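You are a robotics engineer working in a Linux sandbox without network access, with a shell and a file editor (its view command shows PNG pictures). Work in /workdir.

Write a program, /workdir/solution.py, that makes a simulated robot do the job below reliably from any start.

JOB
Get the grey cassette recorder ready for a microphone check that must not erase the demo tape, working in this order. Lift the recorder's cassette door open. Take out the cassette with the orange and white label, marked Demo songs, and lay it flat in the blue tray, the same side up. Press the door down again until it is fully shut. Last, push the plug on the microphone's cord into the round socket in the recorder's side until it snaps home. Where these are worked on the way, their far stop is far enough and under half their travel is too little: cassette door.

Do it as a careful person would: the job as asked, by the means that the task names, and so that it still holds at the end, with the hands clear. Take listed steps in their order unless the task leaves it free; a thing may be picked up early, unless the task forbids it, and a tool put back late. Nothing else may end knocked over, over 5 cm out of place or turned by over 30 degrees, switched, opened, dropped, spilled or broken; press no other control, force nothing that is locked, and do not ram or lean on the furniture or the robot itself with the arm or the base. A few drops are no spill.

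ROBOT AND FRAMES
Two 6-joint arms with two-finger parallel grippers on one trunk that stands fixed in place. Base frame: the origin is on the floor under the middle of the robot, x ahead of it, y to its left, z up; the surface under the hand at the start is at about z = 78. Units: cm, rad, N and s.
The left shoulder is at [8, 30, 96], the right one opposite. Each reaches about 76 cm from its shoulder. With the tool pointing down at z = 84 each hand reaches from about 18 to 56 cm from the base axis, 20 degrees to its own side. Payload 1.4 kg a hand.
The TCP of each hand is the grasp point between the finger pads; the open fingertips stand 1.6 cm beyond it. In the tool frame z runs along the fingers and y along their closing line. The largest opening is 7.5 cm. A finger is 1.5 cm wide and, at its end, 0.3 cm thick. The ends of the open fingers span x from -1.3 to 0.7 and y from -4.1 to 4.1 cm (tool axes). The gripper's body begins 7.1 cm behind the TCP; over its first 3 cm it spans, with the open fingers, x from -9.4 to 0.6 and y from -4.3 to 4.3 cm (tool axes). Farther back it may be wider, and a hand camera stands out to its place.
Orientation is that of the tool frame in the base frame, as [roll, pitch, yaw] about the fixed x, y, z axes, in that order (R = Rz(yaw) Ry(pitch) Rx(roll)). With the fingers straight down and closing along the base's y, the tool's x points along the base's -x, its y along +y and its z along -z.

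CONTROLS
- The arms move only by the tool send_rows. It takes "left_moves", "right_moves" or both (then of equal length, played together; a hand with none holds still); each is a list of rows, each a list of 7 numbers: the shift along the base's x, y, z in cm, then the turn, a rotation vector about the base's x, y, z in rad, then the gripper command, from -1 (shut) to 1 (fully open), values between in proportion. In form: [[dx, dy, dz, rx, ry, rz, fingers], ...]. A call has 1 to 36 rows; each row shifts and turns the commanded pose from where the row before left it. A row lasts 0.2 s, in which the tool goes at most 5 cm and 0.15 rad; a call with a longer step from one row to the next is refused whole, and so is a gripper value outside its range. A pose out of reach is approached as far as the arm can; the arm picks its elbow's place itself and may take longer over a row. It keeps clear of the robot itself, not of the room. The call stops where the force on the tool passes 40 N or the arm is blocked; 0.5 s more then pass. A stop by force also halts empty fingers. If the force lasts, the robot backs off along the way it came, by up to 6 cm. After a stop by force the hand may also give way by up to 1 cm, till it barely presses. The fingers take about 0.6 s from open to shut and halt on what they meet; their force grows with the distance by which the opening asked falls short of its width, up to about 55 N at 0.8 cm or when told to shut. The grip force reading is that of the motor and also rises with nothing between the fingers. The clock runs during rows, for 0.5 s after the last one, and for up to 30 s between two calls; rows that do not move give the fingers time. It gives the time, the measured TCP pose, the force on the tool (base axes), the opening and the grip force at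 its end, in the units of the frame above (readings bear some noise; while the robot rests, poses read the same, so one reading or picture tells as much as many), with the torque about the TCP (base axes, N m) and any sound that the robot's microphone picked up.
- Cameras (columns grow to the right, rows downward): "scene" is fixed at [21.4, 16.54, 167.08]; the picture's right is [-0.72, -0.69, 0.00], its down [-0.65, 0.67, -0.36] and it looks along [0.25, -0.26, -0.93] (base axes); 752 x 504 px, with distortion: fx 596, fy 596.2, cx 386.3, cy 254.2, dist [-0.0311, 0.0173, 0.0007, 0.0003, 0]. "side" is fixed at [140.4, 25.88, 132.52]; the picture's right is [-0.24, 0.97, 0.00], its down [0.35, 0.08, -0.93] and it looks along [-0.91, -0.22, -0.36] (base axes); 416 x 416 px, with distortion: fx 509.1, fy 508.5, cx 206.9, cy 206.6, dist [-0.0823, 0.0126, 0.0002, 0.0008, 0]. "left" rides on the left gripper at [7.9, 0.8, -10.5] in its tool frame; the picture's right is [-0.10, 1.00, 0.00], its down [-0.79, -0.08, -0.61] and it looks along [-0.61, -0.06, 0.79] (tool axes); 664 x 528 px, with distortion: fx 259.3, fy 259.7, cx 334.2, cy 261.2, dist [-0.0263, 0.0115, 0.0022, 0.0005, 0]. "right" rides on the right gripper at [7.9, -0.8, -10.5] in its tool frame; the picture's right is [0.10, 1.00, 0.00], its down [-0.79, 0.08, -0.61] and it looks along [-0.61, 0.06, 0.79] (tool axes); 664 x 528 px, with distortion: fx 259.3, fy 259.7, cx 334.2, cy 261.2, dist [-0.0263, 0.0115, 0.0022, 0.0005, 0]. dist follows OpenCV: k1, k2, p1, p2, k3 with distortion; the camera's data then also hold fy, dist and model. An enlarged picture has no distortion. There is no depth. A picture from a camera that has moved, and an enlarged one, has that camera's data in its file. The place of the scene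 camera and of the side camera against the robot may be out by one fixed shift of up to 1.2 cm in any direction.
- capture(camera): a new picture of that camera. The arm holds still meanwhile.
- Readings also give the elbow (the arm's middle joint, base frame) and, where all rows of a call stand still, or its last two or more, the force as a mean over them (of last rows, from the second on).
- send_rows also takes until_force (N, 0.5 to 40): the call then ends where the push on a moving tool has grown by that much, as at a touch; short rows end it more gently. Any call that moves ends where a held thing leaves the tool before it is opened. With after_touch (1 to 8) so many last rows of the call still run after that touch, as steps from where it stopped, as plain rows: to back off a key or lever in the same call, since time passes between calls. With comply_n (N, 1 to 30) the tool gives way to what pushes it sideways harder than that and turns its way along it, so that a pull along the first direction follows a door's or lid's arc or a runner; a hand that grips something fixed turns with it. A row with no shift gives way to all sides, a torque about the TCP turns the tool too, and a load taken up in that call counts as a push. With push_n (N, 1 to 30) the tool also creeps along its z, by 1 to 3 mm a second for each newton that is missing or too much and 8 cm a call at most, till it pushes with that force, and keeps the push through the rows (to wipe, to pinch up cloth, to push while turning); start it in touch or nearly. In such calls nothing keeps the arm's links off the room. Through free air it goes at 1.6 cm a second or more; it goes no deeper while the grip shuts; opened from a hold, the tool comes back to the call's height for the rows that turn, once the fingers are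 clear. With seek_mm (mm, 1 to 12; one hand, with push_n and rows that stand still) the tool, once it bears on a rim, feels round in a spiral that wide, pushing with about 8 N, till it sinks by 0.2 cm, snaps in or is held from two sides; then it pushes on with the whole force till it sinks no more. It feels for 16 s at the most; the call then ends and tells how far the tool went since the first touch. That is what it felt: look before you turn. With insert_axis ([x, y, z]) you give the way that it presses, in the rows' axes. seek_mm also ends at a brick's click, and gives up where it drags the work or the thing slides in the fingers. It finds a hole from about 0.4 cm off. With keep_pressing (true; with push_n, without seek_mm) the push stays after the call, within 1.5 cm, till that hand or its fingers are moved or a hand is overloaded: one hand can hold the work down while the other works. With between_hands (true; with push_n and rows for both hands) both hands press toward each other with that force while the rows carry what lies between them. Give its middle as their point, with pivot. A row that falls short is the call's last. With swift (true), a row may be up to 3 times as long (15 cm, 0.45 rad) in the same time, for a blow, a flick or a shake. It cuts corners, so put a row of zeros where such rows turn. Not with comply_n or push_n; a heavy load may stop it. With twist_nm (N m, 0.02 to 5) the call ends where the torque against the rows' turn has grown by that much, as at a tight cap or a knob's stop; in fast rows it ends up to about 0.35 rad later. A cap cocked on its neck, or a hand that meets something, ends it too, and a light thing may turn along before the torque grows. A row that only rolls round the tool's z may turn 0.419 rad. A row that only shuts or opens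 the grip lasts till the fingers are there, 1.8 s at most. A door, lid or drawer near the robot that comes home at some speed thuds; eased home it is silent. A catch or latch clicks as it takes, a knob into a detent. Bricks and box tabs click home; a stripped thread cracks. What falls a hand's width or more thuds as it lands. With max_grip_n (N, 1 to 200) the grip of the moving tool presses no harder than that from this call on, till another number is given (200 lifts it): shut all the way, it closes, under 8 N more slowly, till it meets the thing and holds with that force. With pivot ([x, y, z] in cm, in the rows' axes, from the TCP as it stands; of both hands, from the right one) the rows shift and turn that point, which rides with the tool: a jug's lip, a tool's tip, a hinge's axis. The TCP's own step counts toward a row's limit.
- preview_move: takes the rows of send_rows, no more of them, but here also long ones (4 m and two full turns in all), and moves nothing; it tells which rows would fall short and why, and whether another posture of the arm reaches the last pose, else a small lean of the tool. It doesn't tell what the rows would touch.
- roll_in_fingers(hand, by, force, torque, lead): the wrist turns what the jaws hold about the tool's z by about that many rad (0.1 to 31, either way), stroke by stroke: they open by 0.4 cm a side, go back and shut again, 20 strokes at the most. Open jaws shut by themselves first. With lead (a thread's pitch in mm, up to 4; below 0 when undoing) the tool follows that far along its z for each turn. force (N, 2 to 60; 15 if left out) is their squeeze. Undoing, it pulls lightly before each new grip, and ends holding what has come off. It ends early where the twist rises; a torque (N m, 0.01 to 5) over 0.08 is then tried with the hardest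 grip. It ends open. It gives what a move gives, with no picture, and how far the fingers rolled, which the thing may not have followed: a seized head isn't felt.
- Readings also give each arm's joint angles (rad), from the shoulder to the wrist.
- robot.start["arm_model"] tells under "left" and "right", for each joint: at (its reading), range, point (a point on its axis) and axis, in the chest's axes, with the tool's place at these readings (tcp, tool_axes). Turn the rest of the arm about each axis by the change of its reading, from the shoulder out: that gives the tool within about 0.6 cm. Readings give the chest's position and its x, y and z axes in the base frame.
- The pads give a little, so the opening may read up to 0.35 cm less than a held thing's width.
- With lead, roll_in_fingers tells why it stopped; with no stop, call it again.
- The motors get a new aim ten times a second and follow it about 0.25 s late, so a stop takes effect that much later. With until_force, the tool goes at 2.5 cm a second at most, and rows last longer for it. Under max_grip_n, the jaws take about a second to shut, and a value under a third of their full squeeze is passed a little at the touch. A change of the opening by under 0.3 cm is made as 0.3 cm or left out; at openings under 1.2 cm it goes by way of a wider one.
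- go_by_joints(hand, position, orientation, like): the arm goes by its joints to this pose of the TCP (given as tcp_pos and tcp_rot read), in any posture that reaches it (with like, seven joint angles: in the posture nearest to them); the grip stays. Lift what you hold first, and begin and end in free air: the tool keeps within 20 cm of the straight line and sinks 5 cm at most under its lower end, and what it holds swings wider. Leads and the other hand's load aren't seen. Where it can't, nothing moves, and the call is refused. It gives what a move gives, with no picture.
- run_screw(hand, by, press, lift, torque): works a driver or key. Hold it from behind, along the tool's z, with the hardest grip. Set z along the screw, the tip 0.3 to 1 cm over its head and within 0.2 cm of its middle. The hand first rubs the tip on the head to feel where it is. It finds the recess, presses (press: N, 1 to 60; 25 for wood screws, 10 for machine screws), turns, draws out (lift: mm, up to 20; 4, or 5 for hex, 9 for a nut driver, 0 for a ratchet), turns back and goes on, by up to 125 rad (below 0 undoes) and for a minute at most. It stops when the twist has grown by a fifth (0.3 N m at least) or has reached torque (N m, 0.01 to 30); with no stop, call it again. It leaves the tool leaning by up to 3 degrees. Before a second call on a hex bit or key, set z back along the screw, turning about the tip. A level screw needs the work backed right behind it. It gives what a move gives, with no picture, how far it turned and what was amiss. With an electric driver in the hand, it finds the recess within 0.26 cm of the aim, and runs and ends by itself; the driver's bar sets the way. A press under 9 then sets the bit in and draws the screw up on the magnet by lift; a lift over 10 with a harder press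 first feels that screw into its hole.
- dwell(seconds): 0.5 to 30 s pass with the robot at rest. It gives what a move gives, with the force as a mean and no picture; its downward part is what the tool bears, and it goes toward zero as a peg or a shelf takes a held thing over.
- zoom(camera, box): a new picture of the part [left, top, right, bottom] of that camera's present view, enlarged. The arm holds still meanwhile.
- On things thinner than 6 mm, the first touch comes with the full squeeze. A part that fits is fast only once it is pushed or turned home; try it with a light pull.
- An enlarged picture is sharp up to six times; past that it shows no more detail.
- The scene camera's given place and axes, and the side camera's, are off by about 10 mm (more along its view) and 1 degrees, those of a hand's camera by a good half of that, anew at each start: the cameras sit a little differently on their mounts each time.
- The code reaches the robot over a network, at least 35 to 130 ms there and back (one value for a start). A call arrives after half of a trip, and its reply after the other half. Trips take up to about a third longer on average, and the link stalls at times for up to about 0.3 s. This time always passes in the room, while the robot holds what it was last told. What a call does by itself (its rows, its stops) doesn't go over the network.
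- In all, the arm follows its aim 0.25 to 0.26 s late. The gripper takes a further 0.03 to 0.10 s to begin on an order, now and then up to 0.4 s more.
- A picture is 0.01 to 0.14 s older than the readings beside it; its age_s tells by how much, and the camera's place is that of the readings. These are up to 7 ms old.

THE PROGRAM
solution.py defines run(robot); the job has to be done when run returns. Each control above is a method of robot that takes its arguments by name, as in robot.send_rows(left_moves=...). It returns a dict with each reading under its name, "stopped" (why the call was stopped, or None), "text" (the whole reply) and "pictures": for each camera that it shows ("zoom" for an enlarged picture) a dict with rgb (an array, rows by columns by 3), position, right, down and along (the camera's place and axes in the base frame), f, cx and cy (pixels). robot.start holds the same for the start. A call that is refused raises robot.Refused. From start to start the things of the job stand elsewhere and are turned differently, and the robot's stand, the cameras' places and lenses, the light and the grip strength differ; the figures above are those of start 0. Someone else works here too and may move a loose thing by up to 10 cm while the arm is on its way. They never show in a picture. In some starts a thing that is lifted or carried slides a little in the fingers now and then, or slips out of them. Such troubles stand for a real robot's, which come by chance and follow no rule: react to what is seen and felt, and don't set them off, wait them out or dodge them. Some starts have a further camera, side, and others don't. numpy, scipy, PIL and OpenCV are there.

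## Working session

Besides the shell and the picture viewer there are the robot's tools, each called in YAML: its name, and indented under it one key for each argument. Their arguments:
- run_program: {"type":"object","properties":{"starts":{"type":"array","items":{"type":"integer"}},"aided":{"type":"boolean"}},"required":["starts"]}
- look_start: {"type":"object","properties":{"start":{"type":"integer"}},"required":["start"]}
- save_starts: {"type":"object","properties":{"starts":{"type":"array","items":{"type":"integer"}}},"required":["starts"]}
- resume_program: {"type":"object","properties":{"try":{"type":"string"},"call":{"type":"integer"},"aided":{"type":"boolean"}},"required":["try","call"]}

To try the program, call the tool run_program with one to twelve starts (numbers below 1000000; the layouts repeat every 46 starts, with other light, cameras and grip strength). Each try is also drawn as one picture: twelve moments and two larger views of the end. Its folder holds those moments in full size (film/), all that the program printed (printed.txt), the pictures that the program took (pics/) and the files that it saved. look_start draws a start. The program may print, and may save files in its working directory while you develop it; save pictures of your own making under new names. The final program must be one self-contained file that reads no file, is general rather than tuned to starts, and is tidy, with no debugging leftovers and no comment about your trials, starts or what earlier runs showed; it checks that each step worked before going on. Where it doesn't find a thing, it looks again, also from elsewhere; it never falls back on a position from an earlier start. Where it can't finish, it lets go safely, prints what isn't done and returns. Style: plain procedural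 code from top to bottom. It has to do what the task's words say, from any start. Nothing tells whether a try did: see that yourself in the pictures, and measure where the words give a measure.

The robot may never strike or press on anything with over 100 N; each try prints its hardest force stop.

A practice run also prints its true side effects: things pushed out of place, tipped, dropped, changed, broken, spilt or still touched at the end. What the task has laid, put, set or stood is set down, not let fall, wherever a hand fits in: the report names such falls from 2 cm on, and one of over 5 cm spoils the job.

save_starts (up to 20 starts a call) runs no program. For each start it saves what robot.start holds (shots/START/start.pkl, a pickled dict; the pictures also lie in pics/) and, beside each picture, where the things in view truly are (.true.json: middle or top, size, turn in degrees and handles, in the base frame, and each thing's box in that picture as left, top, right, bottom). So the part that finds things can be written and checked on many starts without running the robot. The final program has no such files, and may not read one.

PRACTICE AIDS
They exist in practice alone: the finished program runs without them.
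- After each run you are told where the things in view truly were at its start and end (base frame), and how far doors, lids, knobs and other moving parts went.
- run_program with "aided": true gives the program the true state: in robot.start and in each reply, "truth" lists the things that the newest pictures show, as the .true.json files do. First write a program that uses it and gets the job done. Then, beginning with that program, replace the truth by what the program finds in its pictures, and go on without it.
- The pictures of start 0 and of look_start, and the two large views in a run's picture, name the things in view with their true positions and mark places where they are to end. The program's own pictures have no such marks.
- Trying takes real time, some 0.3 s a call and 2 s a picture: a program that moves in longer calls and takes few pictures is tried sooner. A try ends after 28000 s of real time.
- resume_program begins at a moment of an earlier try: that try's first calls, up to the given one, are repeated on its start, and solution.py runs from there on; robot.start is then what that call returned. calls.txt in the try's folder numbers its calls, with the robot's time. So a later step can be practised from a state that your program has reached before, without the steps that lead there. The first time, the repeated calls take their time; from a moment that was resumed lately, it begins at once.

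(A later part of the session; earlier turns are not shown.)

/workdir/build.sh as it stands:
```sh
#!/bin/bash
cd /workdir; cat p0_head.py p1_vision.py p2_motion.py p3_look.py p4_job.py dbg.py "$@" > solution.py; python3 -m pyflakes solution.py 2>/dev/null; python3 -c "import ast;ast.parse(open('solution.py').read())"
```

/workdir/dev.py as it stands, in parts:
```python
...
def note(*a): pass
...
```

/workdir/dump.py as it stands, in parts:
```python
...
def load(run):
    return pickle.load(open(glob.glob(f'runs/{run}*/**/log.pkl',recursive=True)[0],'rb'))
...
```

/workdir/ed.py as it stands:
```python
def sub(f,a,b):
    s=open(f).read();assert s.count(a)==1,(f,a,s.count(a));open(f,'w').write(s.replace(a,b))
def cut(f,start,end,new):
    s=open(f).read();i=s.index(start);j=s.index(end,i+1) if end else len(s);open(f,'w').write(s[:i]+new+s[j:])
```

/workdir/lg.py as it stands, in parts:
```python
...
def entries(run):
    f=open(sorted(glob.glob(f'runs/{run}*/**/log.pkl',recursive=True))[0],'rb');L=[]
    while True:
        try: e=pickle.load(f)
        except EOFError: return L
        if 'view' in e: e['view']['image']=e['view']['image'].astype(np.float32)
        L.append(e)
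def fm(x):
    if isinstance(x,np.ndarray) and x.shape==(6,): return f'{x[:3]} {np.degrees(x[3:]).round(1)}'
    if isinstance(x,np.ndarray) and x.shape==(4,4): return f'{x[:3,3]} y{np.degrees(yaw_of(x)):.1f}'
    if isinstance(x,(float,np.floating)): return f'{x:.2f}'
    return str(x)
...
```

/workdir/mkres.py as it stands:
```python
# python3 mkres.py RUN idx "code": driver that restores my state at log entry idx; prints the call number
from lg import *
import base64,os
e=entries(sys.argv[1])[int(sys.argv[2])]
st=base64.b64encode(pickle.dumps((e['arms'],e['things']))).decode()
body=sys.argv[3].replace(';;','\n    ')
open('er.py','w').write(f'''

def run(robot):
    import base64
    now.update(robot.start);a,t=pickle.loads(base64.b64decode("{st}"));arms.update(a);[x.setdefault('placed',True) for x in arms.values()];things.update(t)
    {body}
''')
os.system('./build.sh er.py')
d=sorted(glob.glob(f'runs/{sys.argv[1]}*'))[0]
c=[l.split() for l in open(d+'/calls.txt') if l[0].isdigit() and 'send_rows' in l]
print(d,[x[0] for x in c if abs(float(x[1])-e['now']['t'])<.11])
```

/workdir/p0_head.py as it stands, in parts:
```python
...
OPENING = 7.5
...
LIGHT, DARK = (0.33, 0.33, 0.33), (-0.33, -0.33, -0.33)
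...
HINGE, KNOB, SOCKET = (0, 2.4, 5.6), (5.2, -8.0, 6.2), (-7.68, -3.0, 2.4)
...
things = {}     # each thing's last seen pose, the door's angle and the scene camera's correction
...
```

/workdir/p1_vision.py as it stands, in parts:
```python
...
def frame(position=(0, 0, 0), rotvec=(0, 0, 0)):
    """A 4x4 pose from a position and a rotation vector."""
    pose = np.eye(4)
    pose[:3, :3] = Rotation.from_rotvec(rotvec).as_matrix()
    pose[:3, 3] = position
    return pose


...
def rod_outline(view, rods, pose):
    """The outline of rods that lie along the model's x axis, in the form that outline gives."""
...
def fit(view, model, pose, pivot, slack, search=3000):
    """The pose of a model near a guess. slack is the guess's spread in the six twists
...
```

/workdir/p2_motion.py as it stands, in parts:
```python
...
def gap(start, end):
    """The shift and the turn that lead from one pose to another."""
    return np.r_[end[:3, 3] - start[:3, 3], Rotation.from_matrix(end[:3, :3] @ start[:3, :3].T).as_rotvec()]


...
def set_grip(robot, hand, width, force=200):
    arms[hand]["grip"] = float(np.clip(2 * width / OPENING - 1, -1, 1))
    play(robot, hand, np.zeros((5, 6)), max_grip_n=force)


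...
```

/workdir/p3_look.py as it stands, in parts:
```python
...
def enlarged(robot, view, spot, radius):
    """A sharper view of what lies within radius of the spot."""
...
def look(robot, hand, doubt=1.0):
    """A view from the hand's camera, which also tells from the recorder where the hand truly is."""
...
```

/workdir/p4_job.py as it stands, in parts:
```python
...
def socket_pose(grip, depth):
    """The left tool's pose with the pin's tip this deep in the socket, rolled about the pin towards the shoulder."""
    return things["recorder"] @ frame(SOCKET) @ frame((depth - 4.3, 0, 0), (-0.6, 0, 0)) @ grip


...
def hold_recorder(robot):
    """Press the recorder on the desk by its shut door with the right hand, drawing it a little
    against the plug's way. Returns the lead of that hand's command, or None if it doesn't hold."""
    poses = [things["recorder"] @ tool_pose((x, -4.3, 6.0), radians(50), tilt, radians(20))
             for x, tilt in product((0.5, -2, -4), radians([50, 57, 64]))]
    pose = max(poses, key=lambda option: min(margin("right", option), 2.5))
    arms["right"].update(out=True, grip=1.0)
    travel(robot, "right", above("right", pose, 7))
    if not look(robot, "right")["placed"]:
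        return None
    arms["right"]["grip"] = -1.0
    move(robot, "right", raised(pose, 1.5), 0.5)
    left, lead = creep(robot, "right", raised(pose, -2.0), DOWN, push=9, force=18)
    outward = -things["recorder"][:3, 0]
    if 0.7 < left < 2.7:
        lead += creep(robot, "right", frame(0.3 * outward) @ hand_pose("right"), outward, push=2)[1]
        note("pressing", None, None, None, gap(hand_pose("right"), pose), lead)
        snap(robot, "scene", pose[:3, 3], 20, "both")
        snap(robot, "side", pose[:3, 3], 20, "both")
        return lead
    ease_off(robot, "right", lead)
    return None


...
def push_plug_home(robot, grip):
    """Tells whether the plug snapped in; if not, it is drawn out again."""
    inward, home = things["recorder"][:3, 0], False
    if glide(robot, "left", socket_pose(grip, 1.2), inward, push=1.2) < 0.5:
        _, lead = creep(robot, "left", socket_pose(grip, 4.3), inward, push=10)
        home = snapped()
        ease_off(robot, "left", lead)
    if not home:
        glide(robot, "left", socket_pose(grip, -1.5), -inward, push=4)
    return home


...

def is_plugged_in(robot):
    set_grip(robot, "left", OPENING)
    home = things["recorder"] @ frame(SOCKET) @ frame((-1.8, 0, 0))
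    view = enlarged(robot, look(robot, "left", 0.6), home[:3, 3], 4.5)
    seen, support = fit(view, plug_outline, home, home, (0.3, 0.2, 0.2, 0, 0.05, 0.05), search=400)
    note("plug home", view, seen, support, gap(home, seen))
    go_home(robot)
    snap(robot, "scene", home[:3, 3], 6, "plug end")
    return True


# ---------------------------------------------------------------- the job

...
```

resume_program:
  try: "015_start13"
  call: 343

```text
start 13: the program ran to its end; ended at 509 s after 186 calls; force stops 0; side effects: none; picture: runs/017_start13/film.png
truly, at the start (base frame, cm): cassette door middle [54.0, 7.6, 83.8], turned to -0.0 degrees (shut 0.0, open 100.0); cassette tape middle [54.0, 8.0, 84.5], turned 0.0 degrees; blue battery tray middle [51.8, -19.7, 78.7], turned -33.0 degrees; microphone plug middle [37.2, 10.1, 78.6], turned -100.0 degrees; recorder microphone socket middle [46.5, 7.0, 80.4], turned -90.0 degrees; microphone cord middle [35.6, 29.4, 79.0]; recorder mains cord middle [60.9, 24.1, 81.5]; usb stick middle [60.6, -32.5, 78.4], turned 90.0 degrees; usb stick middle [60.6, -36.0, 78.4], turned 90.0 degrees; cassette recorder middle [54.0, 10.0, 80.5], turned 0.0 degrees; rechargeable battery middle [64.0, -27.0, 78.7], turned -180.0 degrees; tempo weight middle [60.4, 46.7, 92.2], slid to 4.0 (shut 0.0, open 8.5); metronome catch middle [58.4, 48.4, 81.5], slid to 1.59 (shut 0.0, open 1.6); rechargeable battery middle [64.0, -23.0, 78.7], turned -180.0 degrees; microphone middle [48.6, 52.8, 79.9], turned 145.0 degrees; rechargeable battery middle [64.0, -20.0, 78.7], turned -180.0 degrees
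truly, at the end (base frame, cm): cassette door middle [55.4, 7.6, 83.8], turned to -0.0 degrees (shut 0.0, open 100.0); cassette tape middle [51.6, -20.1, 78.8], turned -32.0 degrees; blue battery tray middle [51.4, -19.9, 78.7], turned -32.0 degrees; microphone plug middle [46.0, 6.6, 80.4], turned -88.0 degrees; recorder microphone socket middle [48.0, 6.7, 80.4], turned -88.0 degrees; microphone cord middle [42.0, 24.6, 78.7]; microphone middle [52.2, 50.0, 79.9], turned -86.0 degrees; metronome catch middle [58.4, 48.4, 81.5], slid to 1.59 (shut 0.0, open 1.6); recorder mains cord middle [61.4, 24.3, 81.5]; usb stick middle [60.6, -32.5, 78.4], turned 90.0 degrees; usb stick middle [60.6, -36.0, 78.4], turned 90.0 degrees; rechargeable battery middle [64.0, -27.0, 78.7], turned -180.0 degrees; metronome winding key middle [66.5, 42.9, 83.0], turned to -0.0 degrees (shut 0.0, open 360.0); cassette recorder middle [55.3, 10.0, 80.5], turned 2.0 degrees; rechargeable battery middle [64.0, -23.0, 78.7], turned -180.0 degrees; wooden metronome middle [65.1, 49.9, 88.7], turned -84.0 degrees
truly, parts that move: cassette door turns from 0 (shut) to 100 (open) degrees: -0 at the start, -0 to -0 on the way, -0 at the end; tempo weight slides from 0 (shut) to 85 (open) mm: 40 at the start, 40 to 40 on the way, 40 at the end; metronome catch slides from 0 (shut) to 16 (open) mm: 15.9 at the start, 15.9 to 15.9 on the way, 15.9 at the end; metronome winding key turns from 0 (shut) to 360 (open) degrees: -0 at the start, -0 to -0 on the way, -0 at the end; recorder record button slides from 0 (shut) to 3 (open) mm: -0 at the start, -0 to -0 on the way, -0 at the end; recorder play button slides from 0 (shut) to 3 (open) mm: -0 at the start, -0 to -0 on the way, -0 at the end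; recorder rewind button slides from 0 (shut) to 3 (open) mm: -0 at the start, -0 to -0 on the way, -0 at the end; recorder volume knob turns from 0 (shut) to 270 (open) degrees: 135 at the start, 135 to 135 on the way, 135 at the end
True
```

```bash
cd /workdir; python3 lg.py 017 5:45 -f | cut -c1-200
```

```text
5 t367.3 look right [54.15  9.85 78.13] y0.1 0.51 [-0.09 -0.17 -0.12] [0.1 0.7 0.1] l:1.06[1.7, -1.6, -1.3] r:7.51[-8.1, -5.2, -0.5] 
6 t378.4 push  [-0.13 -0.16 -2.04] [-0.7  0.6 -0.2] [-0.66 -0.82 -1.85] [-1.9  1.9 -0.6] l:1.06[2.5, -1.1, -1.4] r:0.00[-2.6, -1.5, 3.4] 
7 t381.8 push  [-0.47 -0.26 -1.98] [-1.1  1.6  0. ] [-1.67 -1.49 -2.99] [-3.7  4.5 -0.5] l:1.06[1.8, -2.0, -0.1] r:0.00[-2.9, -2.2, 4.8] 
8 t384.3 push  [-0.5  -0.32 -1.94] [-1.3  1.8  0.1] [-2.53 -2.06 -3.85] [-5.2  6.7 -0.5] l:1.06[2.1, -2.0, -1.0] r:0.00[4.2, 2.7, 6.1] 
9 t387.4 push  [-0.2  -0.23 -1.86] [-1.1  1.2 -0.2] [-3.03 -2.71 -4.97] [-6.9  8.5 -0.9] l:1.06[1.2, -1.1, -1.3] r:0.00[1.6, 1.3, 6.3] 
10 t389.9 push  [-0.07 -0.1  -1.79] [-0.4  0.4 -0.2] [-3.22 -2.96 -5.8 ] [-7.4  8.9 -1.1] l:1.06[2.6, -0.7, -1.4] r:0.00[-6.5, -3.3, 7.7] 
11 t393.0 push  [-0.35 -0.23 -1.76] [-0.9  1.2  0.1] [-3.93 -3.42 -6.97] [-8.9 10.8 -1. ] l:1.06[2.3, -1.6, -0.2] r:0.00[2.3, 1.1, 10.0] 
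12 t395.3 push  [-0.34 -0.31 -1.7 ] [-1.   1.3 -0. ] [-4.59 -3.89 -7.81] [-10.2  12.4  -1.1] l:1.06[1.0, -0.8, -1.5] r:0.00[0.0, -0.6, 10.6] 
13 t398.9 TEXT  stopped in row 1 (right hand): the arm was blocked (hand on something outside); the commanded pose is now the measured one ['stops so far', 'stopped in row 1 (right hand)'] l:1.06[0.4,
14 t398.9 creep  [-0.78 -0.64 -2.27] [-2.4  2.6 -0.3] [-5.87 -4.91 -9.58] [-13.1  15.7  -1.4] l:1.06[0.4, -0.5, 1.0] r:0.00[-0.3, -1.2, 0.6] stopped in row 1 (right hand): the arm was blocked (hand on
15 t400.5 creep  [0.04 0.06 0.14] [ 0.2 -0.2 -0. ] [-0.14  0.06  0.22] [ 0.2 -0.2 -0.1] l:1.06[-0.2, 1.1, -0.3] r:0.00[7.3, 4.1, 0.7] 
16 t400.5 pressing  [-0.44 -0.58 -0.13] [-2.2  2.4 -0.3] [-0.14  0.06  0.22] [ 0.2 -0.2 -0.1] l:1.06[-0.2, 1.1, -0.3] r:0.00[7.3, 4.1, 0.7] 
17 t401.2 look left [53.69  9.29 78.05] y-0.8 0.62 [ 0.12  0.11 -0.26] [ 0.2 -0.7  1. ] l:1.06[1.7, 1.1, -0.4] r:0.00[4.9, 2.5, 1.5] 
18 t404.6 socket left [53.93 10.02 78.12] y0.2 0.43 [0.05 0.32 0.12] [ 0.  0. -0.] l:1.06[-2.2, -0.3, 1.9] r:0.00[4.9, 3.3, -0.6] 
19 t404.6 pin left [39.59  6.62 80.04] y0.9 0.35 [ 0.01 -0.01  0.01] [-0.  -1.3 -0.1] l:1.06[-2.2, -0.3, 1.9] r:0.00[4.9, 3.3, -0.6] 
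20 t415.3 creep  [-0.04  0.05 -0.03] [-0.2 -0.2  0.1] [ 0.16 -0.24  0.02] [-0.3 -0.2 -0.2] l:1.06[-7.3, 0.7, 2.1] r:0.00[3.7, 1.5, -0.5] 
21 t424.6 push  [1.05 0.05 0.34] [ 0.1 -1.5  0.7] [1.59 0.22 0.88] [ 0.3 -3.4  1.4] l:1.06[-5.7, 1.9, 0.8] r:0.00[3.0, 1.6, 0.6] 
22 t427.7 push  [0.98 0.05 0.29] [ 0.1 -1.6  0.6] [2.72 0.33 1.59] [ 0.3 -6.   2.3] l:1.06[-3.7, 1.2, 1.7] r:0.00[3.1, 1.1, 0.3] 
23 t430.1 push  [0.94 0.09 0.29] [ 0.  -1.4  0.6] [3.58 0.46 2.11] [ 0.4 -7.7  3.1] l:1.06[-8.0, 1.5, 0.9] r:0.00[3.2, 1.3, -0.2] 
24 t433.1 push  [0.87 0.06 0.26] [-0.1 -1.5  0.8] [4.71 0.64 2.76] [  0.1 -10.2   4.3] l:1.06[-10.3, 0.9, 1.3] r:0.00[2.5, 1.9, -0.1] 
25 t436.2 creep  [-0.06  0.18  0.07] [ 0.2 -0.1  0.4] [4.93 1.   3.04] [  0.4 -10.4   5. ] l:1.06[-10.1, 0.0, -0.9] r:0.00[2.3, 1.6, -0.7] 
26 t454.5 creep  [ 0.06 -0.02 -0.06] [-0.2  0.2  0.2] [-0.64 -0.19  0.22] [-0.4  0.8 -0.5] l:1.06[2.8, -0.5, -1.6] r:0.00[2.6, 1.2, 0.7] 
27 t455.4 look left [54.63  9.27 77.89] y0.7 0.64 [-0.75  0.53  0.14] [ 0.3  0.1 -0.5] l:1.06[3.3, -0.9, -2.3] r:0.00[2.3, 1.0, 0.2] 
28 t458.6 socket left [53.91  9.88 78.15] y0.2 0.35 [0.04 0.18 0.15] [-0. -0. -0.] l:1.06[-2.7, 0.2, 1.9] r:0.00[2.2, 0.4, 0.0] 
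29 t458.6 pin left [39.73  6.65 80.16] y0.7 0.32 [ 0.01 -0.01  0.01] [-0.  -1.  -0.3] l:1.06[-2.7, 0.2, 1.9] r:0.00[2.2, 0.4, 0.0] 
30 t468.8 creep  [-0.16 -0.02 -0.  ] [-0.1 -0.  -0.2] [ 0.04 -0.05  0.03] [ 0.1  0.1 -0.5] l:1.06[-4.2, 0.4, 1.9] r:0.00[2.4, -0.1, -0.3] 
31 t477.3 push  [1.04 0.08 0.06] [ 0.3 -1.1  0.7] [1.4  0.39 0.14] [ 0.5 -2.6  1.8] l:1.06[-5.3, 0.1, 3.9] r:0.00[2.1, 0.9, -0.5] 
32 t480.4 push  [0.93 0.12 0.08] [ 0.4 -1.6  0.7] [2.49 0.65 0.33] [ 1.2 -5.   3.1] l:1.06[-11.2, 3.2, 6.4] r:0.00[1.6, 0.5, 0.1] 
33 t482.9 push  [0.86 0.11 0.08] [ 0.5 -1.5  0.9] [3.32 0.86 0.48] [ 1.7 -6.9  4.2] l:1.06[-14.3, 3.7, 7.7] r:0.00[1.0, 1.3, 0.0] 
34 t486.1 push  [0.74 0.16 0.08] [ 0.4 -1.3  1.1] [4.4  1.26 0.64] [ 2.4 -8.8  5.9] l:1.06[-16.3, 3.9, 10.9] r:0.00[1.1, 0.6, -0.2] 
35 t487.7 TEXT  heard: snap ['heard', 'stops so far'] l:1.06[-13.1, 2.4, 10.1] r:0.00[1.6, 0.0, -0.7] 
36 t487.7 creep  [0.27 0.2  0.05] [ 0.9 -0.9 -0.1] [4.53 1.5  0.72] [ 3.2 -9.4  5.6] l:1.06[-13.1, 2.4, 10.1] r:0.00[1.6, 0.0, -0.7] 
37 t504.1 look left [54.39  9.81 78.04] y1.7 0.61 [-0.67  0.14 -0.14] [ 0.1 -0.5 -1.6] l:7.51[0.3, -1.1, -1.8] r:0.00[2.7, 1.2, 0.5] 
38 t504.1 plug home left [44.64  6.64 80.44] y0.7 0.20 [ 0.23 -0.04  0.04] [-0.   1.3  0.5] l:7.51[0.3, -1.1, -1.8] r:0.00[2.7, 1.2, 0.5] 
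```

```bash
cd /workdir; python3 - <<'E'
from ed import *
sub('p4_job.py','DOWN, push=9, force=18)','DOWN, push=5.1, force=15)')
sub('p4_job.py','socket_pose(grip, 4.3), inward, push=10)','socket_pose(grip, 4.7), inward, push=7.5)')
E
python3 mkres.py 015_start13 95 "print(plug_in(robot))"
```

```text
runs/015_start13 ['343']
```

resume_program:
  try: "015_start13"
  call: 343

```text
start 13: the program ran to its end; ended at 446 s after 106 calls; force stops 0; side effects: none; picture: runs/018_start13/film.png
truly, at the start (base frame, cm): cassette door middle [54.0, 7.6, 83.8], turned to -0.0 degrees (shut 0.0, open 100.0); cassette tape middle [54.0, 8.0, 84.5], turned 0.0 degrees; blue battery tray middle [51.8, -19.7, 78.7], turned -33.0 degrees; microphone plug middle [37.2, 10.1, 78.6], turned -100.0 degrees; recorder microphone socket middle [46.5, 7.0, 80.4], turned -90.0 degrees; microphone cord middle [35.6, 29.4, 79.0]; recorder mains cord middle [60.9, 24.1, 81.5]; usb stick middle [60.6, -32.5, 78.4], turned 90.0 degrees; usb stick middle [60.6, -36.0, 78.4], turned 90.0 degrees; cassette recorder middle [54.0, 10.0, 80.5], turned 0.0 degrees; rechargeable battery middle [64.0, -27.0, 78.7], turned -180.0 degrees; tempo weight middle [60.4, 46.7, 92.2], slid to 4.0 (shut 0.0, open 8.5); metronome catch middle [58.4, 48.4, 81.5], slid to 1.59 (shut 0.0, open 1.6); rechargeable battery middle [64.0, -23.0, 78.7], turned -180.0 degrees; microphone middle [48.6, 52.8, 79.9], turned 145.0 degrees; rechargeable battery middle [64.0, -20.0, 78.7], turned -180.0 degrees
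truly, at the end (base frame, cm): cassette door middle [54.1, 7.6, 83.8], turned to -0.0 degrees (shut 0.0, open 100.0); cassette tape middle [51.6, -20.1, 78.8], turned -32.0 degrees; blue battery tray middle [51.4, -19.9, 78.7], turned -32.0 degrees; microphone plug middle [44.6, 7.0, 80.4], turned -90.0 degrees; recorder microphone socket middle [46.6, 7.0, 80.4], turned -90.0 degrees; microphone cord middle [41.4, 24.9, 78.7]; microphone middle [52.2, 50.0, 79.9], turned -90.0 degrees; metronome catch middle [58.4, 48.4, 81.5], slid to 1.59 (shut 0.0, open 1.6); usb stick middle [60.6, -32.5, 78.4], turned 90.0 degrees; usb stick middle [60.6, -36.0, 78.4], turned 90.0 degrees; recorder mains cord middle [61.0, 24.2, 81.5]; rechargeable battery middle [64.0, -27.0, 78.7], turned -180.0 degrees; cassette recorder middle [54.1, 10.0, 80.5], turned 0.0 degrees; rechargeable battery middle [64.0, -23.0, 78.7], turned -180.0 degrees; metronome winding key middle [66.5, 42.9, 83.0], turned to -0.0 degrees (shut 0.0, open 360.0); rechargeable battery middle [64.0, -20.0, 78.7], turned -180.0 degrees
truly, parts that move: cassette door turns from 0 (shut) to 100 (open) degrees: -0 at the start, -0 to -0 on the way, -0 at the end; tempo weight slides from 0 (shut) to 85 (open) mm: 40 at the start, 40 to 40 on the way, 40 at the end; metronome catch slides from 0 (shut) to 16 (open) mm: 15.9 at the start, 15.9 to 15.9 on the way, 15.9 at the end; metronome winding key turns from 0 (shut) to 360 (open) degrees: -0 at the start, -0 to -0 on the way, -0 at the end; recorder record button slides from 0 (shut) to 3 (open) mm: -0 at the start, -0 to -0 on the way, -0 at the end; recorder play button slides from 0 (shut) to 3 (open) mm: -0 at the start, -0 to -0 on the way, -0 at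 the end; recorder rewind button slides from 0 (shut) to 3 (open) mm: -0 at the start, -0 to -0 on the way, -0 at the end; recorder volume knob turns from 0 (shut) to 270 (open) degrees: 135 at the start, 135 to 135 on the way, 135 at the end
True
```

```bash
cd /workdir; python3 lg.py 018 9:40 -f | cut -c1-200
```

```text
9 t387.4 push  [-0.15 -0.13 -1.88] [-1.   0.8 -0.1] [-2.96 -2.18 -4.76] [-6.7  8.3 -0.8] l:1.06[2.0, -1.1, -1.5] r:0.00[1.0, 0.6, 5.2] 
10 t389.9 push  [-0.15 -0.12 -1.87] [-0.5  0.4 -0.1] [-3.11 -2.44 -5.65] [-7.2  8.7 -1. ] l:1.06[2.2, -1.2, -1.2] r:0.00[4.0, 1.9, 6.8] 
11 t390.6 creep  [-0.18 -0.16 -1.83] [-0.6  0.6 -0.1] [-3.24 -2.56 -5.91] [-7.5  9.1 -1. ] l:1.06[2.6, -1.4, -1.0] r:0.00[-0.4, 0.4, 7.8] 
12 t393.0 creep  [ 0.04 -0.03  0.  ] [-0.5  0.7 -0.2] [-0.56 -0.25  0.  ] [-0.9  1.3 -0.3] l:1.06[2.3, -1.5, -0.2] r:0.00[1.4, 0.5, 7.1] 
13 t393.0 pressing  [ 0.16 -0.19  0.17] [-1.1  1.4 -0.3] [-3.79 -2.81 -5.91] [-8.4 10.4 -1.3] l:1.06[2.3, -1.5, -0.2] r:0.00[1.4, 0.5, 7.1] 
14 t393.7 look left [53.87  9.21 78.01] y-1.0 0.63 [-0.06  0.14 -0.23] [ 0.2 -0.8  1.2] l:1.06[3.1, -0.4, -2.1] r:0.00[1.7, 0.4, 7.2] 
15 t397.1 socket left [53.93 10.02 78.09] y0.2 0.43 [0.05 0.32 0.09] [-0. -0. -0.] l:1.06[-0.4, -1.1, 2.8] r:0.00[2.1, 1.4, 6.4] 
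16 t397.1 pin left [39.63  6.54 80.01] y0.8 0.36 [ 0.   -0.    0.01] [-0.  -1.4 -0.2] l:1.06[-0.4, -1.1, 2.8] r:0.00[2.1, 1.4, 6.4] 
17 t407.6 creep  [-0.08 -0.01 -0.03] [ 0.   0.1 -0.1] [ 0.31 -0.02  0.08] [-0.2 -0.  -0.1] l:1.06[-4.4, 0.2, 0.8] r:0.00[1.7, 0.9, 6.6] 
18 t415.6 push  [ 1.73  0.07 -0.02] [ 0.5 -1.4  0.8] [ 1.31  0.35 -0.18] [ 1.5 -2.9  2.1] l:1.06[-9.4, 3.2, 5.8] r:0.00[1.7, -0.2, 6.4] 
19 t418.7 push  [1.67 0.12 0.01] [ 0.5 -1.5  0.8] [ 2.45  0.65 -0.16] [ 2.2 -5.4  3.3] l:1.06[-13.4, 4.0, 10.1] r:0.00[2.5, 2.3, 7.3] 
20 t421.0 push  [1.61 0.13 0.03] [ 0.5 -1.3  0.9] [ 3.29  0.9  -0.12] [ 2.7 -7.   4.4] l:1.06[-11.9, 5.1, 11.8] r:0.00[1.6, 0.9, 6.7] 
21 t423.3 TEXT  heard: snap ['heard'] l:1.06[-22.9, 6.9, 14.8] r:0.00[2.1, 0.5, 6.9] 
22 t423.3 creep  [1.52 0.19 0.13] [ 0.6 -1.3  0.8] [4.1  1.19 0.06] [ 3.4 -8.6  5.4] l:1.06[-22.9, 6.9, 14.8] r:0.00[2.1, 0.5, 6.9] 
23 t441.3 look left [53.97  9.54 78.14] y0.4 0.63 [-0.13  0.19 -0.17] [ 0.1 -0.2 -0.2] l:7.51[0.2, 0.4, -2.4] r:0.00[0.4, 1.1, -0.9] 
24 t441.3 plug home left [44.64  6.67 80.41] y0.7 0.19 [0.23 0.   0.01] [-0.   1.1  0.6] l:7.51[0.2, 0.4, -2.4] r:0.00[0.4, 1.1, -0.9] 
```

```bash
cd /workdir; python3 lg.py 018 24:; python3 - <<'E'
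import sys;sys.argv=['','018']
exec(open('lg.py').read().split("if __name__")[0])
L=entries('018');print([(i,e['tag']) for i,e in enumerate(L) if 'view' in e])
E
python3 lg.py 018 23 24 25 14
```

```text
24 t441.3 plug home left [44.64  6.67 80.41] y0.7 0.19 [0.23 0.   0.01] [-0.   1.1  0.6]  
[(0, 'plug'), (1, 'look'), (2, 'plug'), (3, 'plug near'), (5, 'look'), (14, 'look'), (15, 'socket'), (16, 'pin'), (23, 'look'), (24, 'plug home')]Traceback (most recent call last):
  File "/workdir/lg.py", line 31, in <module>
    else: grid([picture(int(i),L[int(i)]) for i in a],2,'v/d.png')
                               ~^^^^^^^^
IndexError: list index out of range
```

View /workdir/runs/018_start13/film.png

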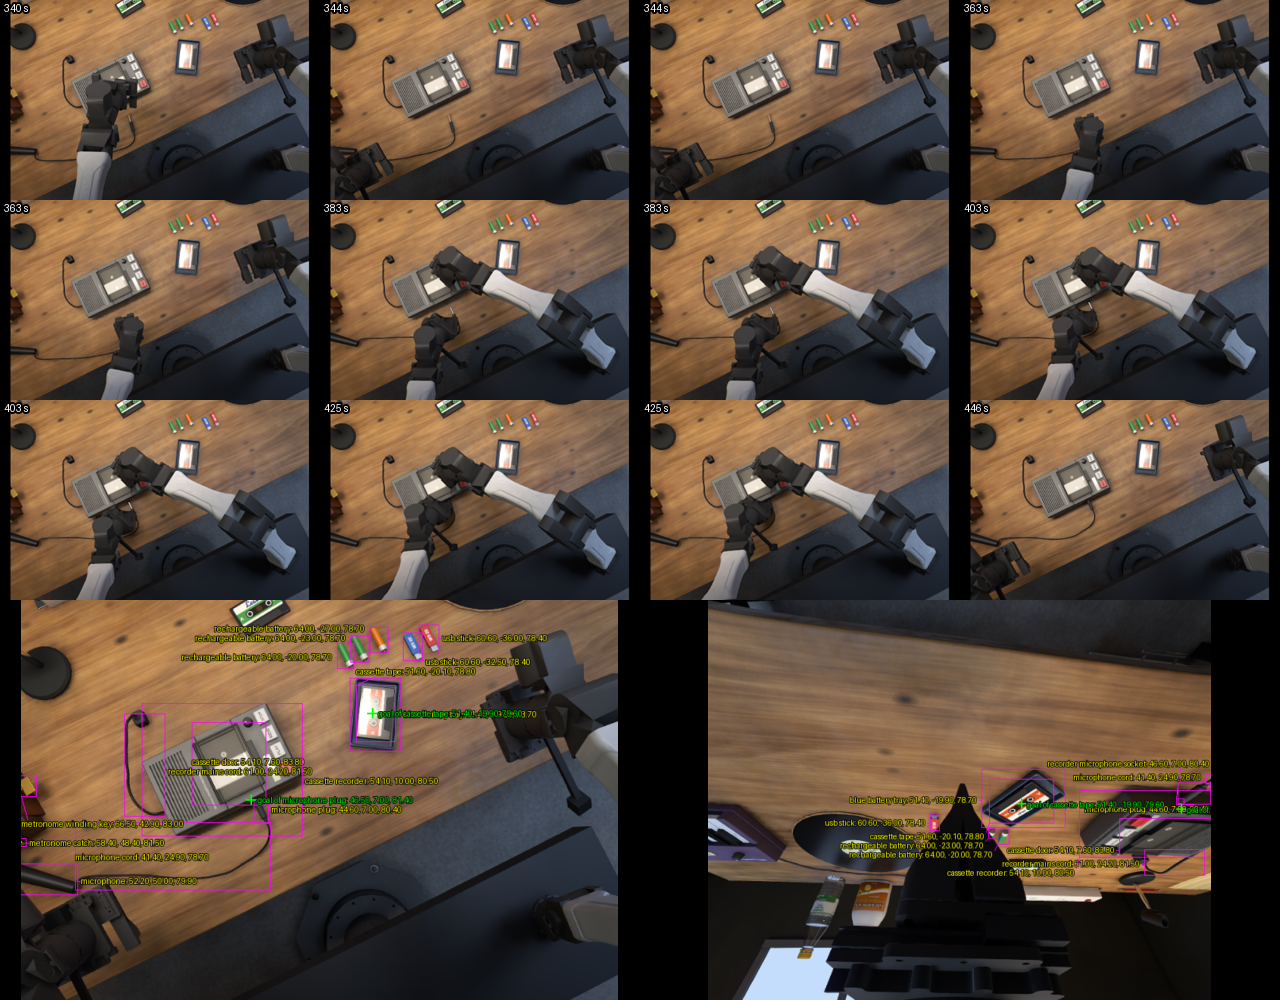

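```bash
cd /workdir; python3 lg.py 018 23 24; ls runs/018_start13/pics | tail -5
```

```text
445_zoom.png
491_left.json
491_left.png
492_zoom.json
492_zoom.png
```

View /workdir/v/d.png

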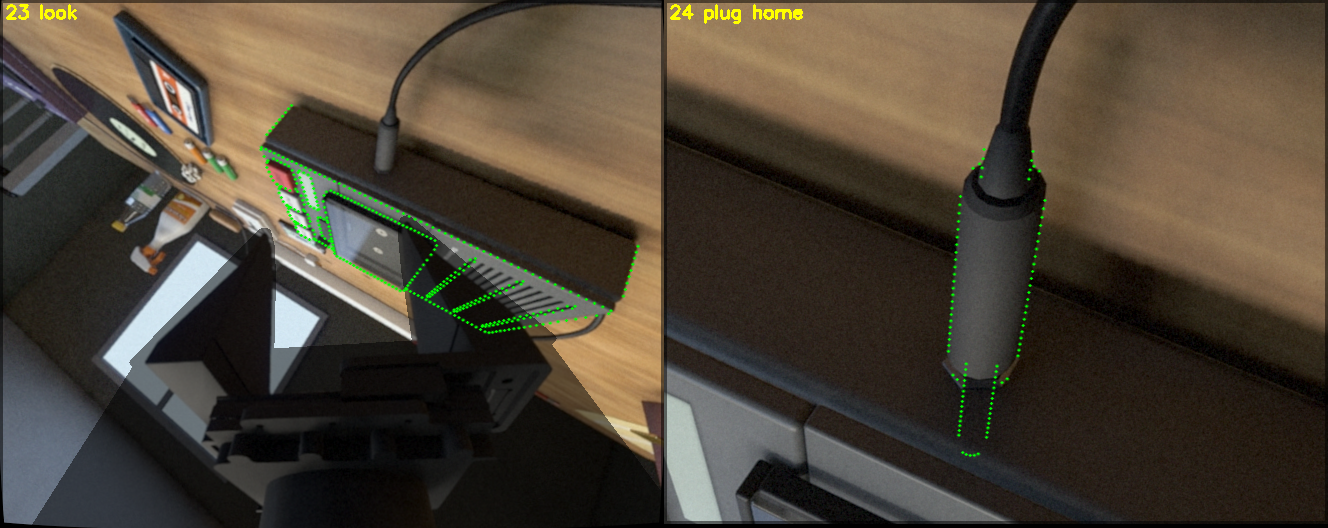

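```bash
cd /workdir; python3 - <<'E'
from ed import *
cut('p4_job.py','def is_plugged_in(','# ---------------------------------------------------------------- the job','''def is_plugged_in(robot):
    """Whether the barrel's rear end shows where it does when the plug is home."""
    set_grip(robot, "left", OPENING)
    home = things["recorder"] @ frame(SOCKET) @ frame((-1.8, 0, 0))
    view = enlarged(robot, look(robot, "left", 0.6), home[:3, 3], 4.5)
    seen, support = fit(view, lambda view, pose: rod_outline(view, PLUG_REAR, pose), home, home,
                        (0.5, 0.15, 0.1, 0, 0.02, 0.03), search=400)
    note("plug home", view, seen, support, gap(home, seen))
    return support > 0.3 and (inv(home) @ seen)[0, 3] > -0.6


''')
sub('p0_head.py','PIN = [','PLUG_REAR = [(-1.8, -0.8, 0.6, DARK, (-1,)), (-2.6, -1.8, 0.3, DARK, ())]\nPIN = [')
E
./build.sh; cat > t19.py <<'E'
from lg import *
for r,i in(('017',38),('018',24)):
    e=entries(r)[i];v=e['view'];home=e['things']['recorder']@frame(SOCKET)@frame((-1.8,0,0))
    for d in((0,0,0),(0.8,0,0),(0,3,0)):
        h=home@frame(d)
        seen,s=fit(v,lambda view,pose:rod_outline(view,PLUG_REAR,pose),h,h,(0.5,0.15,0.1,0,0.02,0.03),search=400);print(r,d,round(s,2),gap(h,seen))
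E
python3 t19.py
```

```text
017 (0, 0, 0) 0.35 [ 0.28 -0.06  0.02 -0.    0.    0.01]
017 (0.8, 0, 0) 0.35 [-0.49 -0.07 -0.01 -0.    0.    0.01]
017 (0, 3, 0) 0.09 [ 0.92 -0.18  0.05 -0.    0.    0.01]
018 (0, 0, 0) 0.35 [ 0.26 -0.02  0.01 -0.    0.    0.  ]
018 (0.8, 0, 0) 0.35 [-0.51 -0.03 -0.02  0.   -0.    0.  ]
018 (0, 3, 0) 0.1 [ 0.88 -0.27  0.06 -0.    0.    0.02]
```

run_program:
  starts: [23,12,0]

```text
start 23: the program ran to its end; ended at 414 s after 382 calls; force stops 0; side effects: none; picture: runs/019_start23/film.png
truly, at the start (base frame, cm): cassette door middle [69.0, 2.6, 83.8], turned to -0.0 degrees (shut 0.0, open 100.0); cassette tape middle [67.3, 3.0, 84.5], turned -80.0 degrees; blue battery tray middle [54.6, -24.9, 78.7], turned 111.0 degrees; microphone plug middle [52.2, 5.1, 78.6], turned -100.0 degrees; recorder microphone socket middle [61.5, 2.0, 80.4], turned -90.0 degrees; microphone cord middle [50.6, 24.4, 79.0]; microphone middle [63.6, 47.8, 79.9], turned 145.0 degrees; recorder record button middle [63.9, -5.6, 83.2], slid to -0.0 (shut 0.0, open 0.3); metronome catch middle [73.4, 43.4, 81.5], slid to 1.59 (shut 0.0, open 1.6); recorder play button middle [67.3, -5.6, 83.2], slid to -0.0 (shut 0.0, open 0.3); tempo weight middle [75.4, 41.7, 92.2], slid to 4.0 (shut 0.0, open 8.5); usb stick middle [75.6, -37.5, 78.4], turned 90.0 degrees; recorder mains cord middle [75.9, 19.1, 81.5]; metronome pendulum middle [75.3, 44.8, 82.1], turned to 16.8 degrees (shut -36.0, open 36.0); usb stick middle [75.6, -41.0, 78.4], turned 90.0 degrees; cassette recorder middle [69.0, 5.0, 80.5], turned 0.0 degrees
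truly, at the end (base frame, cm): cassette door middle [69.6, 2.5, 83.8], turned to -0.0 degrees (shut 0.0, open 100.0); cassette tape middle [54.5, -25.2, 78.8], turned -69.0 degrees; blue battery tray middle [54.4, -24.9, 78.7], turned 112.0 degrees; microphone plug middle [60.2, 1.7, 80.4], turned -88.0 degrees; recorder microphone socket middle [62.2, 1.7, 80.4], turned -88.0 degrees; microphone cord middle [56.8, 19.7, 78.7]; microphone middle [67.2, 44.9, 79.9], turned -85.0 degrees; recorder record button middle [64.8, -5.8, 83.2], slid to -0.0 (shut 0.0, open 0.3); tempo weight middle [75.4, 41.8, 92.2], slid to 4.0 (shut 0.0, open 8.5); metronome catch middle [73.4, 43.4, 81.5], slid to 1.59 (shut 0.0, open 1.6); recorder play button middle [68.2, -5.7, 83.2], slid to -0.0 (shut 0.0, open 0.3); metronome pendulum middle [75.3, 44.8, 82.1], turned to 16.8 degrees (shut -36.0, open 36.0); usb stick middle [75.6, -37.5, 78.4], turned 90.0 degrees; usb stick middle [75.6, -41.0, 78.4], turned 90.0 degrees; recorder rewind button middle [71.6, -5.6, 83.2], slid to -0.0 (shut 0.0, open 0.3)
truly, parts that move: cassette door turns from 0 (shut) to 100 (open) degrees: -0 at the start, -0 to 99.5 on the way, -0 at the end; recorder record button slides from 0 (shut) to 3 (open) mm: -0 at the start, -0 to -0 on the way, -0 at the end; metronome catch slides from 0 (shut) to 16 (open) mm: 15.9 at the start, 15.9 to 15.9 on the way, 15.9 at the end; recorder play button slides from 0 (shut) to 3 (open) mm: -0 at the start, -0 to -0 on the way, -0 at the end; tempo weight slides from 0 (shut) to 85 (open) mm: 40 at the start, 40 to 40 on the way, 40 at the end; metronome pendulum turns from -36 (shut) to 36 (open) degrees: 16.8 at the start, 16.8 to 16.8 on the way, 16.8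 at the end; recorder rewind button slides from 0 (shut) to 3 (open) mm: -0 at the start, -0 to -0 on the way, -0 at the end; recorder volume knob turns from 0 (shut) to 270 (open) degrees: 135 at the start, 135 to 135 on the way, 135 at the end

start 12: the program ran to its end; ended at 301 s after 310 calls; force stops 0; side effects: none; picture: runs/019_start12/film.png
truly, at the start (base frame, cm): cassette door middle [59.0, 7.6, 83.8], turned to -0.0 degrees (shut 0.0, open 100.0); cassette tape middle [60.0, 9.6, 84.5], turned -175.0 degrees; blue battery tray middle [59.5, -11.1, 78.7], turned -92.0 degrees; microphone plug middle [42.2, 10.1, 78.6], turned -100.0 degrees; recorder microphone socket middle [51.5, 7.0, 80.4], turned -90.0 degrees; microphone cord middle [40.6, 29.4, 79.0]; usb stick middle [65.6, -32.5, 78.4], turned 90.0 degrees; recorder mains cord middle [65.9, 24.1, 81.5]; usb stick middle [65.6, -36.0, 78.4], turned 90.0 degrees; cassette recorder middle [59.0, 10.0, 80.5], turned 0.0 degrees; microphone middle [53.6, 52.8, 79.9], turned 145.0 degrees; rechargeable battery middle [69.0, -27.0, 78.7], turned -180.0 degrees; tempo weight middle [65.4, 46.7, 92.2], slid to 4.0 (shut 0.0, open 8.5); rechargeable battery middle [69.0, -23.0, 78.7], turned -180.0 degrees; rechargeable battery middle [69.0, -20.0, 78.7], turned -180.0 degrees; metronome pendulum middle [65.3, 49.8, 82.1], turned to 16.8 degrees (shut -36.0, open 36.0)
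truly, at the end (base frame, cm): cassette door middle [59.1, 7.6, 83.8], turned to -0.0 degrees (shut 0.0, open 100.0); cassette tape middle [59.8, -11.1, 78.8], turned -91.0 degrees; blue battery tray middle [59.2, -11.1, 78.7], turned -92.0 degrees; microphone plug middle [49.6, 7.0, 80.4], turned -90.0 degrees; recorder microphone socket middle [51.6, 7.0, 80.4], turned -90.0 degrees; microphone cord middle [46.4, 24.8, 78.6]; microphone middle [57.2, 49.9, 79.9], turned -75.0 degrees; tempo weight middle [65.4, 46.7, 92.2], slid to 4.0 (shut 0.0, open 8.5); recorder mains cord middle [65.9, 24.1, 81.5]; cassette recorder middle [59.1, 10.0, 80.5], turned 0.0 degrees; usb stick middle [65.6, -36.0, 78.4], turned 90.0 degrees; usb stick middle [65.6, -32.5, 78.4], turned 90.0 degrees; metronome pendulum middle [65.3, 49.8, 82.1], turned to 16.8 degrees (shut -36.0, open 36.0); recorder record button middle [54.0, -0.6, 83.2], slid to -0.0 (shut 0.0, open 0.3); rechargeable battery middle [69.0, -27.0, 78.7], turned -180.0 degrees; metronome winding key middle [71.5, 42.9, 83.0], turned to -0.0 degrees (shut 0.0, open 360.0)
truly, parts that move: cassette door turns from 0 (shut) to 100 (open) degrees: -0 at the start, -0 to 97.5 on the way, -0 at the end; tempo weight slides from 0 (shut) to 85 (open) mm: 40 at the start, 40 to 40 on the way, 40 at the end; metronome pendulum turns from -36 (shut) to 36 (open) degrees: 16.8 at the start, 16.8 to 16.8 on the way, 16.8 at the end; recorder record button slides from 0 (shut) to 3 (open) mm: -0 at the start, -0 to -0 on the way, -0 at the end; recorder play button slides from 0 (shut) to 3 (open) mm: -0 at the start, -0 to -0 on the way, -0 at the end; recorder rewind button slides from 0 (shut) to 3 (open) mm: -0 at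 the start, -0 to -0 on the way, -0 at the end; recorder volume knob turns from 0 (shut) to 270 (open) degrees: 135 at the start, 135 to 135 on the way, 135 at the end; recorder stop button slides from 0 (shut) to 3 (open) mm: -0 at the start, -0 to -0 on the way, -0 at the end

start 0: the program ran to its end; ended at 307 s after 304 calls; force stops 0; side effects: none; picture: runs/019_start0/film.png
truly, at the start (base frame, cm): cassette door middle [54.0, 7.6, 83.8], turned to -0.0 degrees (shut 0.0, open 100.0); cassette tape middle [54.0, 8.0, 84.5], turned 0.0 degrees; blue battery tray middle [52.9, -19.1, 78.7], turned 98.0 degrees; microphone plug middle [37.2, 10.1, 78.6], turned -100.0 degrees; recorder microphone socket middle [46.5, 7.0, 80.4], turned -90.0 degrees; microphone cord middle [35.6, 29.4, 79.0]; recorder mains cord middle [60.9, 24.1, 81.5]; usb stick middle [60.6, -32.5, 78.4], turned 90.0 degrees; usb stick middle [60.6, -36.0, 78.4], turned 90.0 degrees; cassette recorder middle [54.0, 10.0, 80.5], turned 0.0 degrees; rechargeable battery middle [64.0, -27.0, 78.7], turned -180.0 degrees; tempo weight middle [60.4, 46.7, 92.2], slid to 4.0 (shut 0.0, open 8.5); rechargeable battery middle [64.0, -23.0, 78.7], turned -180.0 degrees; metronome catch middle [58.4, 48.4, 81.5], slid to 1.59 (shut 0.0, open 1.6); microphone middle [48.6, 52.8, 79.9], turned 145.0 degrees; rechargeable battery middle [64.0, -20.0, 78.7], turned -180.0 degrees
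truly, at the end (base frame, cm): cassette door middle [54.0, 7.6, 83.8], turned to -0.0 degrees (shut 0.0, open 100.0); cassette tape middle [53.0, -19.2, 78.8], turned 98.0 degrees; blue battery tray middle [52.9, -19.1, 78.7], turned 98.0 degrees; microphone plug middle [44.5, 7.0, 80.4], turned -90.0 degrees; recorder microphone socket middle [46.5, 7.0, 80.4], turned -90.0 degrees; microphone cord middle [41.4, 24.9, 78.7]; microphone middle [52.2, 50.0, 79.9], turned -89.0 degrees; metronome catch middle [58.4, 48.4, 81.5], slid to 1.59 (shut 0.0, open 1.6); recorder mains cord middle [61.0, 24.2, 81.5]; usb stick middle [60.6, -32.5, 78.4], turned 90.0 degrees; usb stick middle [60.6, -36.0, 78.4], turned 90.0 degrees; cassette recorder middle [54.0, 10.0, 80.5], turned 0.0 degrees; rechargeable battery middle [64.0, -27.0, 78.7], turned -180.0 degrees; metronome winding key middle [66.5, 42.9, 83.0], turned to -0.0 degrees (shut 0.0, open 360.0); rechargeable battery middle [64.0, -23.0, 78.7], turned -180.0 degrees; wooden metronome middle [65.1, 49.9, 88.7], turned -84.0 degrees
truly, parts that move: cassette door turns from 0 (shut) to 100 (open) degrees: -0 at the start, -0 to 99.2 on the way, -0 at the end; tempo weight slides from 0 (shut) to 85 (open) mm: 40 at the start, 40 to 40 on the way, 40 at the end; metronome catch slides from 0 (shut) to 16 (open) mm: 15.9 at the start, 15.9 to 15.9 on the way, 15.9 at the end; recorder play button slides from 0 (shut) to 3 (open) mm: -0 at the start, -0 to -0 on the way, -0 at the end; recorder volume knob turns from 0 (shut) to 270 (open) degrees: 135 at the start, 135 to 135 on the way, 135 at the end; recorder record button slides from 0 (shut) to 3 (open) mm: -0 at the start, -0 to -0 on the way, -0 at the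 end; recorder rewind button slides from 0 (shut) to 3 (open) mm: -0 at the start, -0 to -0 on the way, -0 at the end; recorder stop button slides from 0 (shut) to 3 (open) mm: -0 at the start, -0 to -0 on the way, -0 at the end
```

```bash
cd /workdir
cat > sm.py <<'E'
from lg import *
import os
for d in sorted(glob.glob(f'runs/{sys.argv[1]}*')):
    L=entries(os.path.basename(d)+'/..'*0) if False else None
    f=open(d+'/log.pkl','rb');L=[]
    while True:
        try: L.append(pickle.load(f))
        except EOFError: break
    o=[];low={}
    for i,e in enumerate(L):
        t=e['tag'];m=e['more']
        if t.startswith('STEP'): o.append(f'|{i}:'+t.split()[1])
        elif t=='MISS': o.append(f'{i}:MISS{m[0][0]}{norm(m[1][:3]):.1f}')
        elif t=='TEXT':
            s=e['now'].get('heard') or m[0][:60]
            o.append(f'{i}:{s}'+(str(np.round(e['now']['left_contact_force']).astype(int)) if s=='snap' else ''))
        elif t=='angle': o.append(f'door{m[0]}')
        elif t=='plan': o.append(f'{m[0]}{m[1] and round(m[1])}')
        elif t=='pressing': o.append(f"press{e['now']['right_contact_force'][2]:.0f}N")
        elif t=='in tray' and norm(m[0][:3])<3: o.append('tray'+str(m[0][:3].round(1)))
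        elif t=='cassette held' and (norm(m[0][:3])>.3 or norm(m[0][3:])>.05): o.append(f'{i}:SLID{fm(m[0])}')
        elif t.upper()==t or t.startswith('!'): o.append(f'{i}:{t}')
        if e['support'] is not None and t!='angle':
            k=t+('@s' if e.get('view',{}).get('camera')=='scene' else '')
            low[k]=min(low.get(k,(9,0)),(round(float(e['support']),2),i))
    print(os.path.basename(d),' '.join(o),open(d+'/printed.txt').read().strip()[-200:])
    if '-s' in sys.argv: print('    ',' '.join(f'{k}={v[0]}({v[1]})' for k,v in low.items()))
E
python3 sm.py 019 -s
```

```text
019_start0 |3:clear left25 |16:open door100 |33:lay right15 tray[-0.2 -0.   0.2] |51:shut 53:click door0 |59:plug press7N 84:snap[-18   7  14] 
     fingers=0.72(0) recorder@s=0.71(2) cassette@s=0.81(4) look=0.44(47) cassette=0.75(15) cassette near=0.78(39) cassette held=0.71(12) tray@s=0.8(34) tray=0.66(43) tray near=0.74(45) plug@s=0.7(60) plug=0.72(62) plug near=0.65(63) socket=0.4(78) pin=0.39(79) plug home=0.36(87)
019_start12 |3:clear left30 |18:open door97 |35:lay right15 tray[-0.2 -0.7  0.1] |53:shut 55:click door0 |61:plug press6N 85:snap[-17   9  14] 
     fingers=0.82(0) recorder@s=0.72(2) cassette@s=0.12(4) look=0.37(49) cassette=0.68(50) cassette near=0.82(10) cassette held=0.63(46) tray@s=0.89(36) tray=0.73(45) tray near=0.7(47) plug@s=0.69(62) plug=0.72(64) plug near=0.64(65) socket=0.46(79) pin=0.29(80) plug home=0.34(89)
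019_start23 |3:clear NoneNone |10:clear NoneNone |23:clear left55 31:SLID[0.03 0.01 0.55] [ 0.1 -8.3 -0. ] 32:MISSl1.7 33:SLID[-0.18 -0.   -0.24] [ 0.1  3.1 -0.1] |37:open door99 |54:lay right35 tray[0.2 0.  0.1] |72:shut 74:click door0 |80:plug press5N 105:snap[-22  11  13] 
     fingers=0.86(1) recorder@s=0.73(2) cassette@s=0.88(4) look=0.0(68) cassette=0.71(36) cassette near=0.51(15) cassette held=0.22(33) tray@s=0.84(55) tray=0.8(64) tray near=0.69(66) plug@s=0.68(81) plug=0.73(83) plug near=0.53(84) socket=0.41(99) pin=0.43(100) plug home=0.33(108)
```

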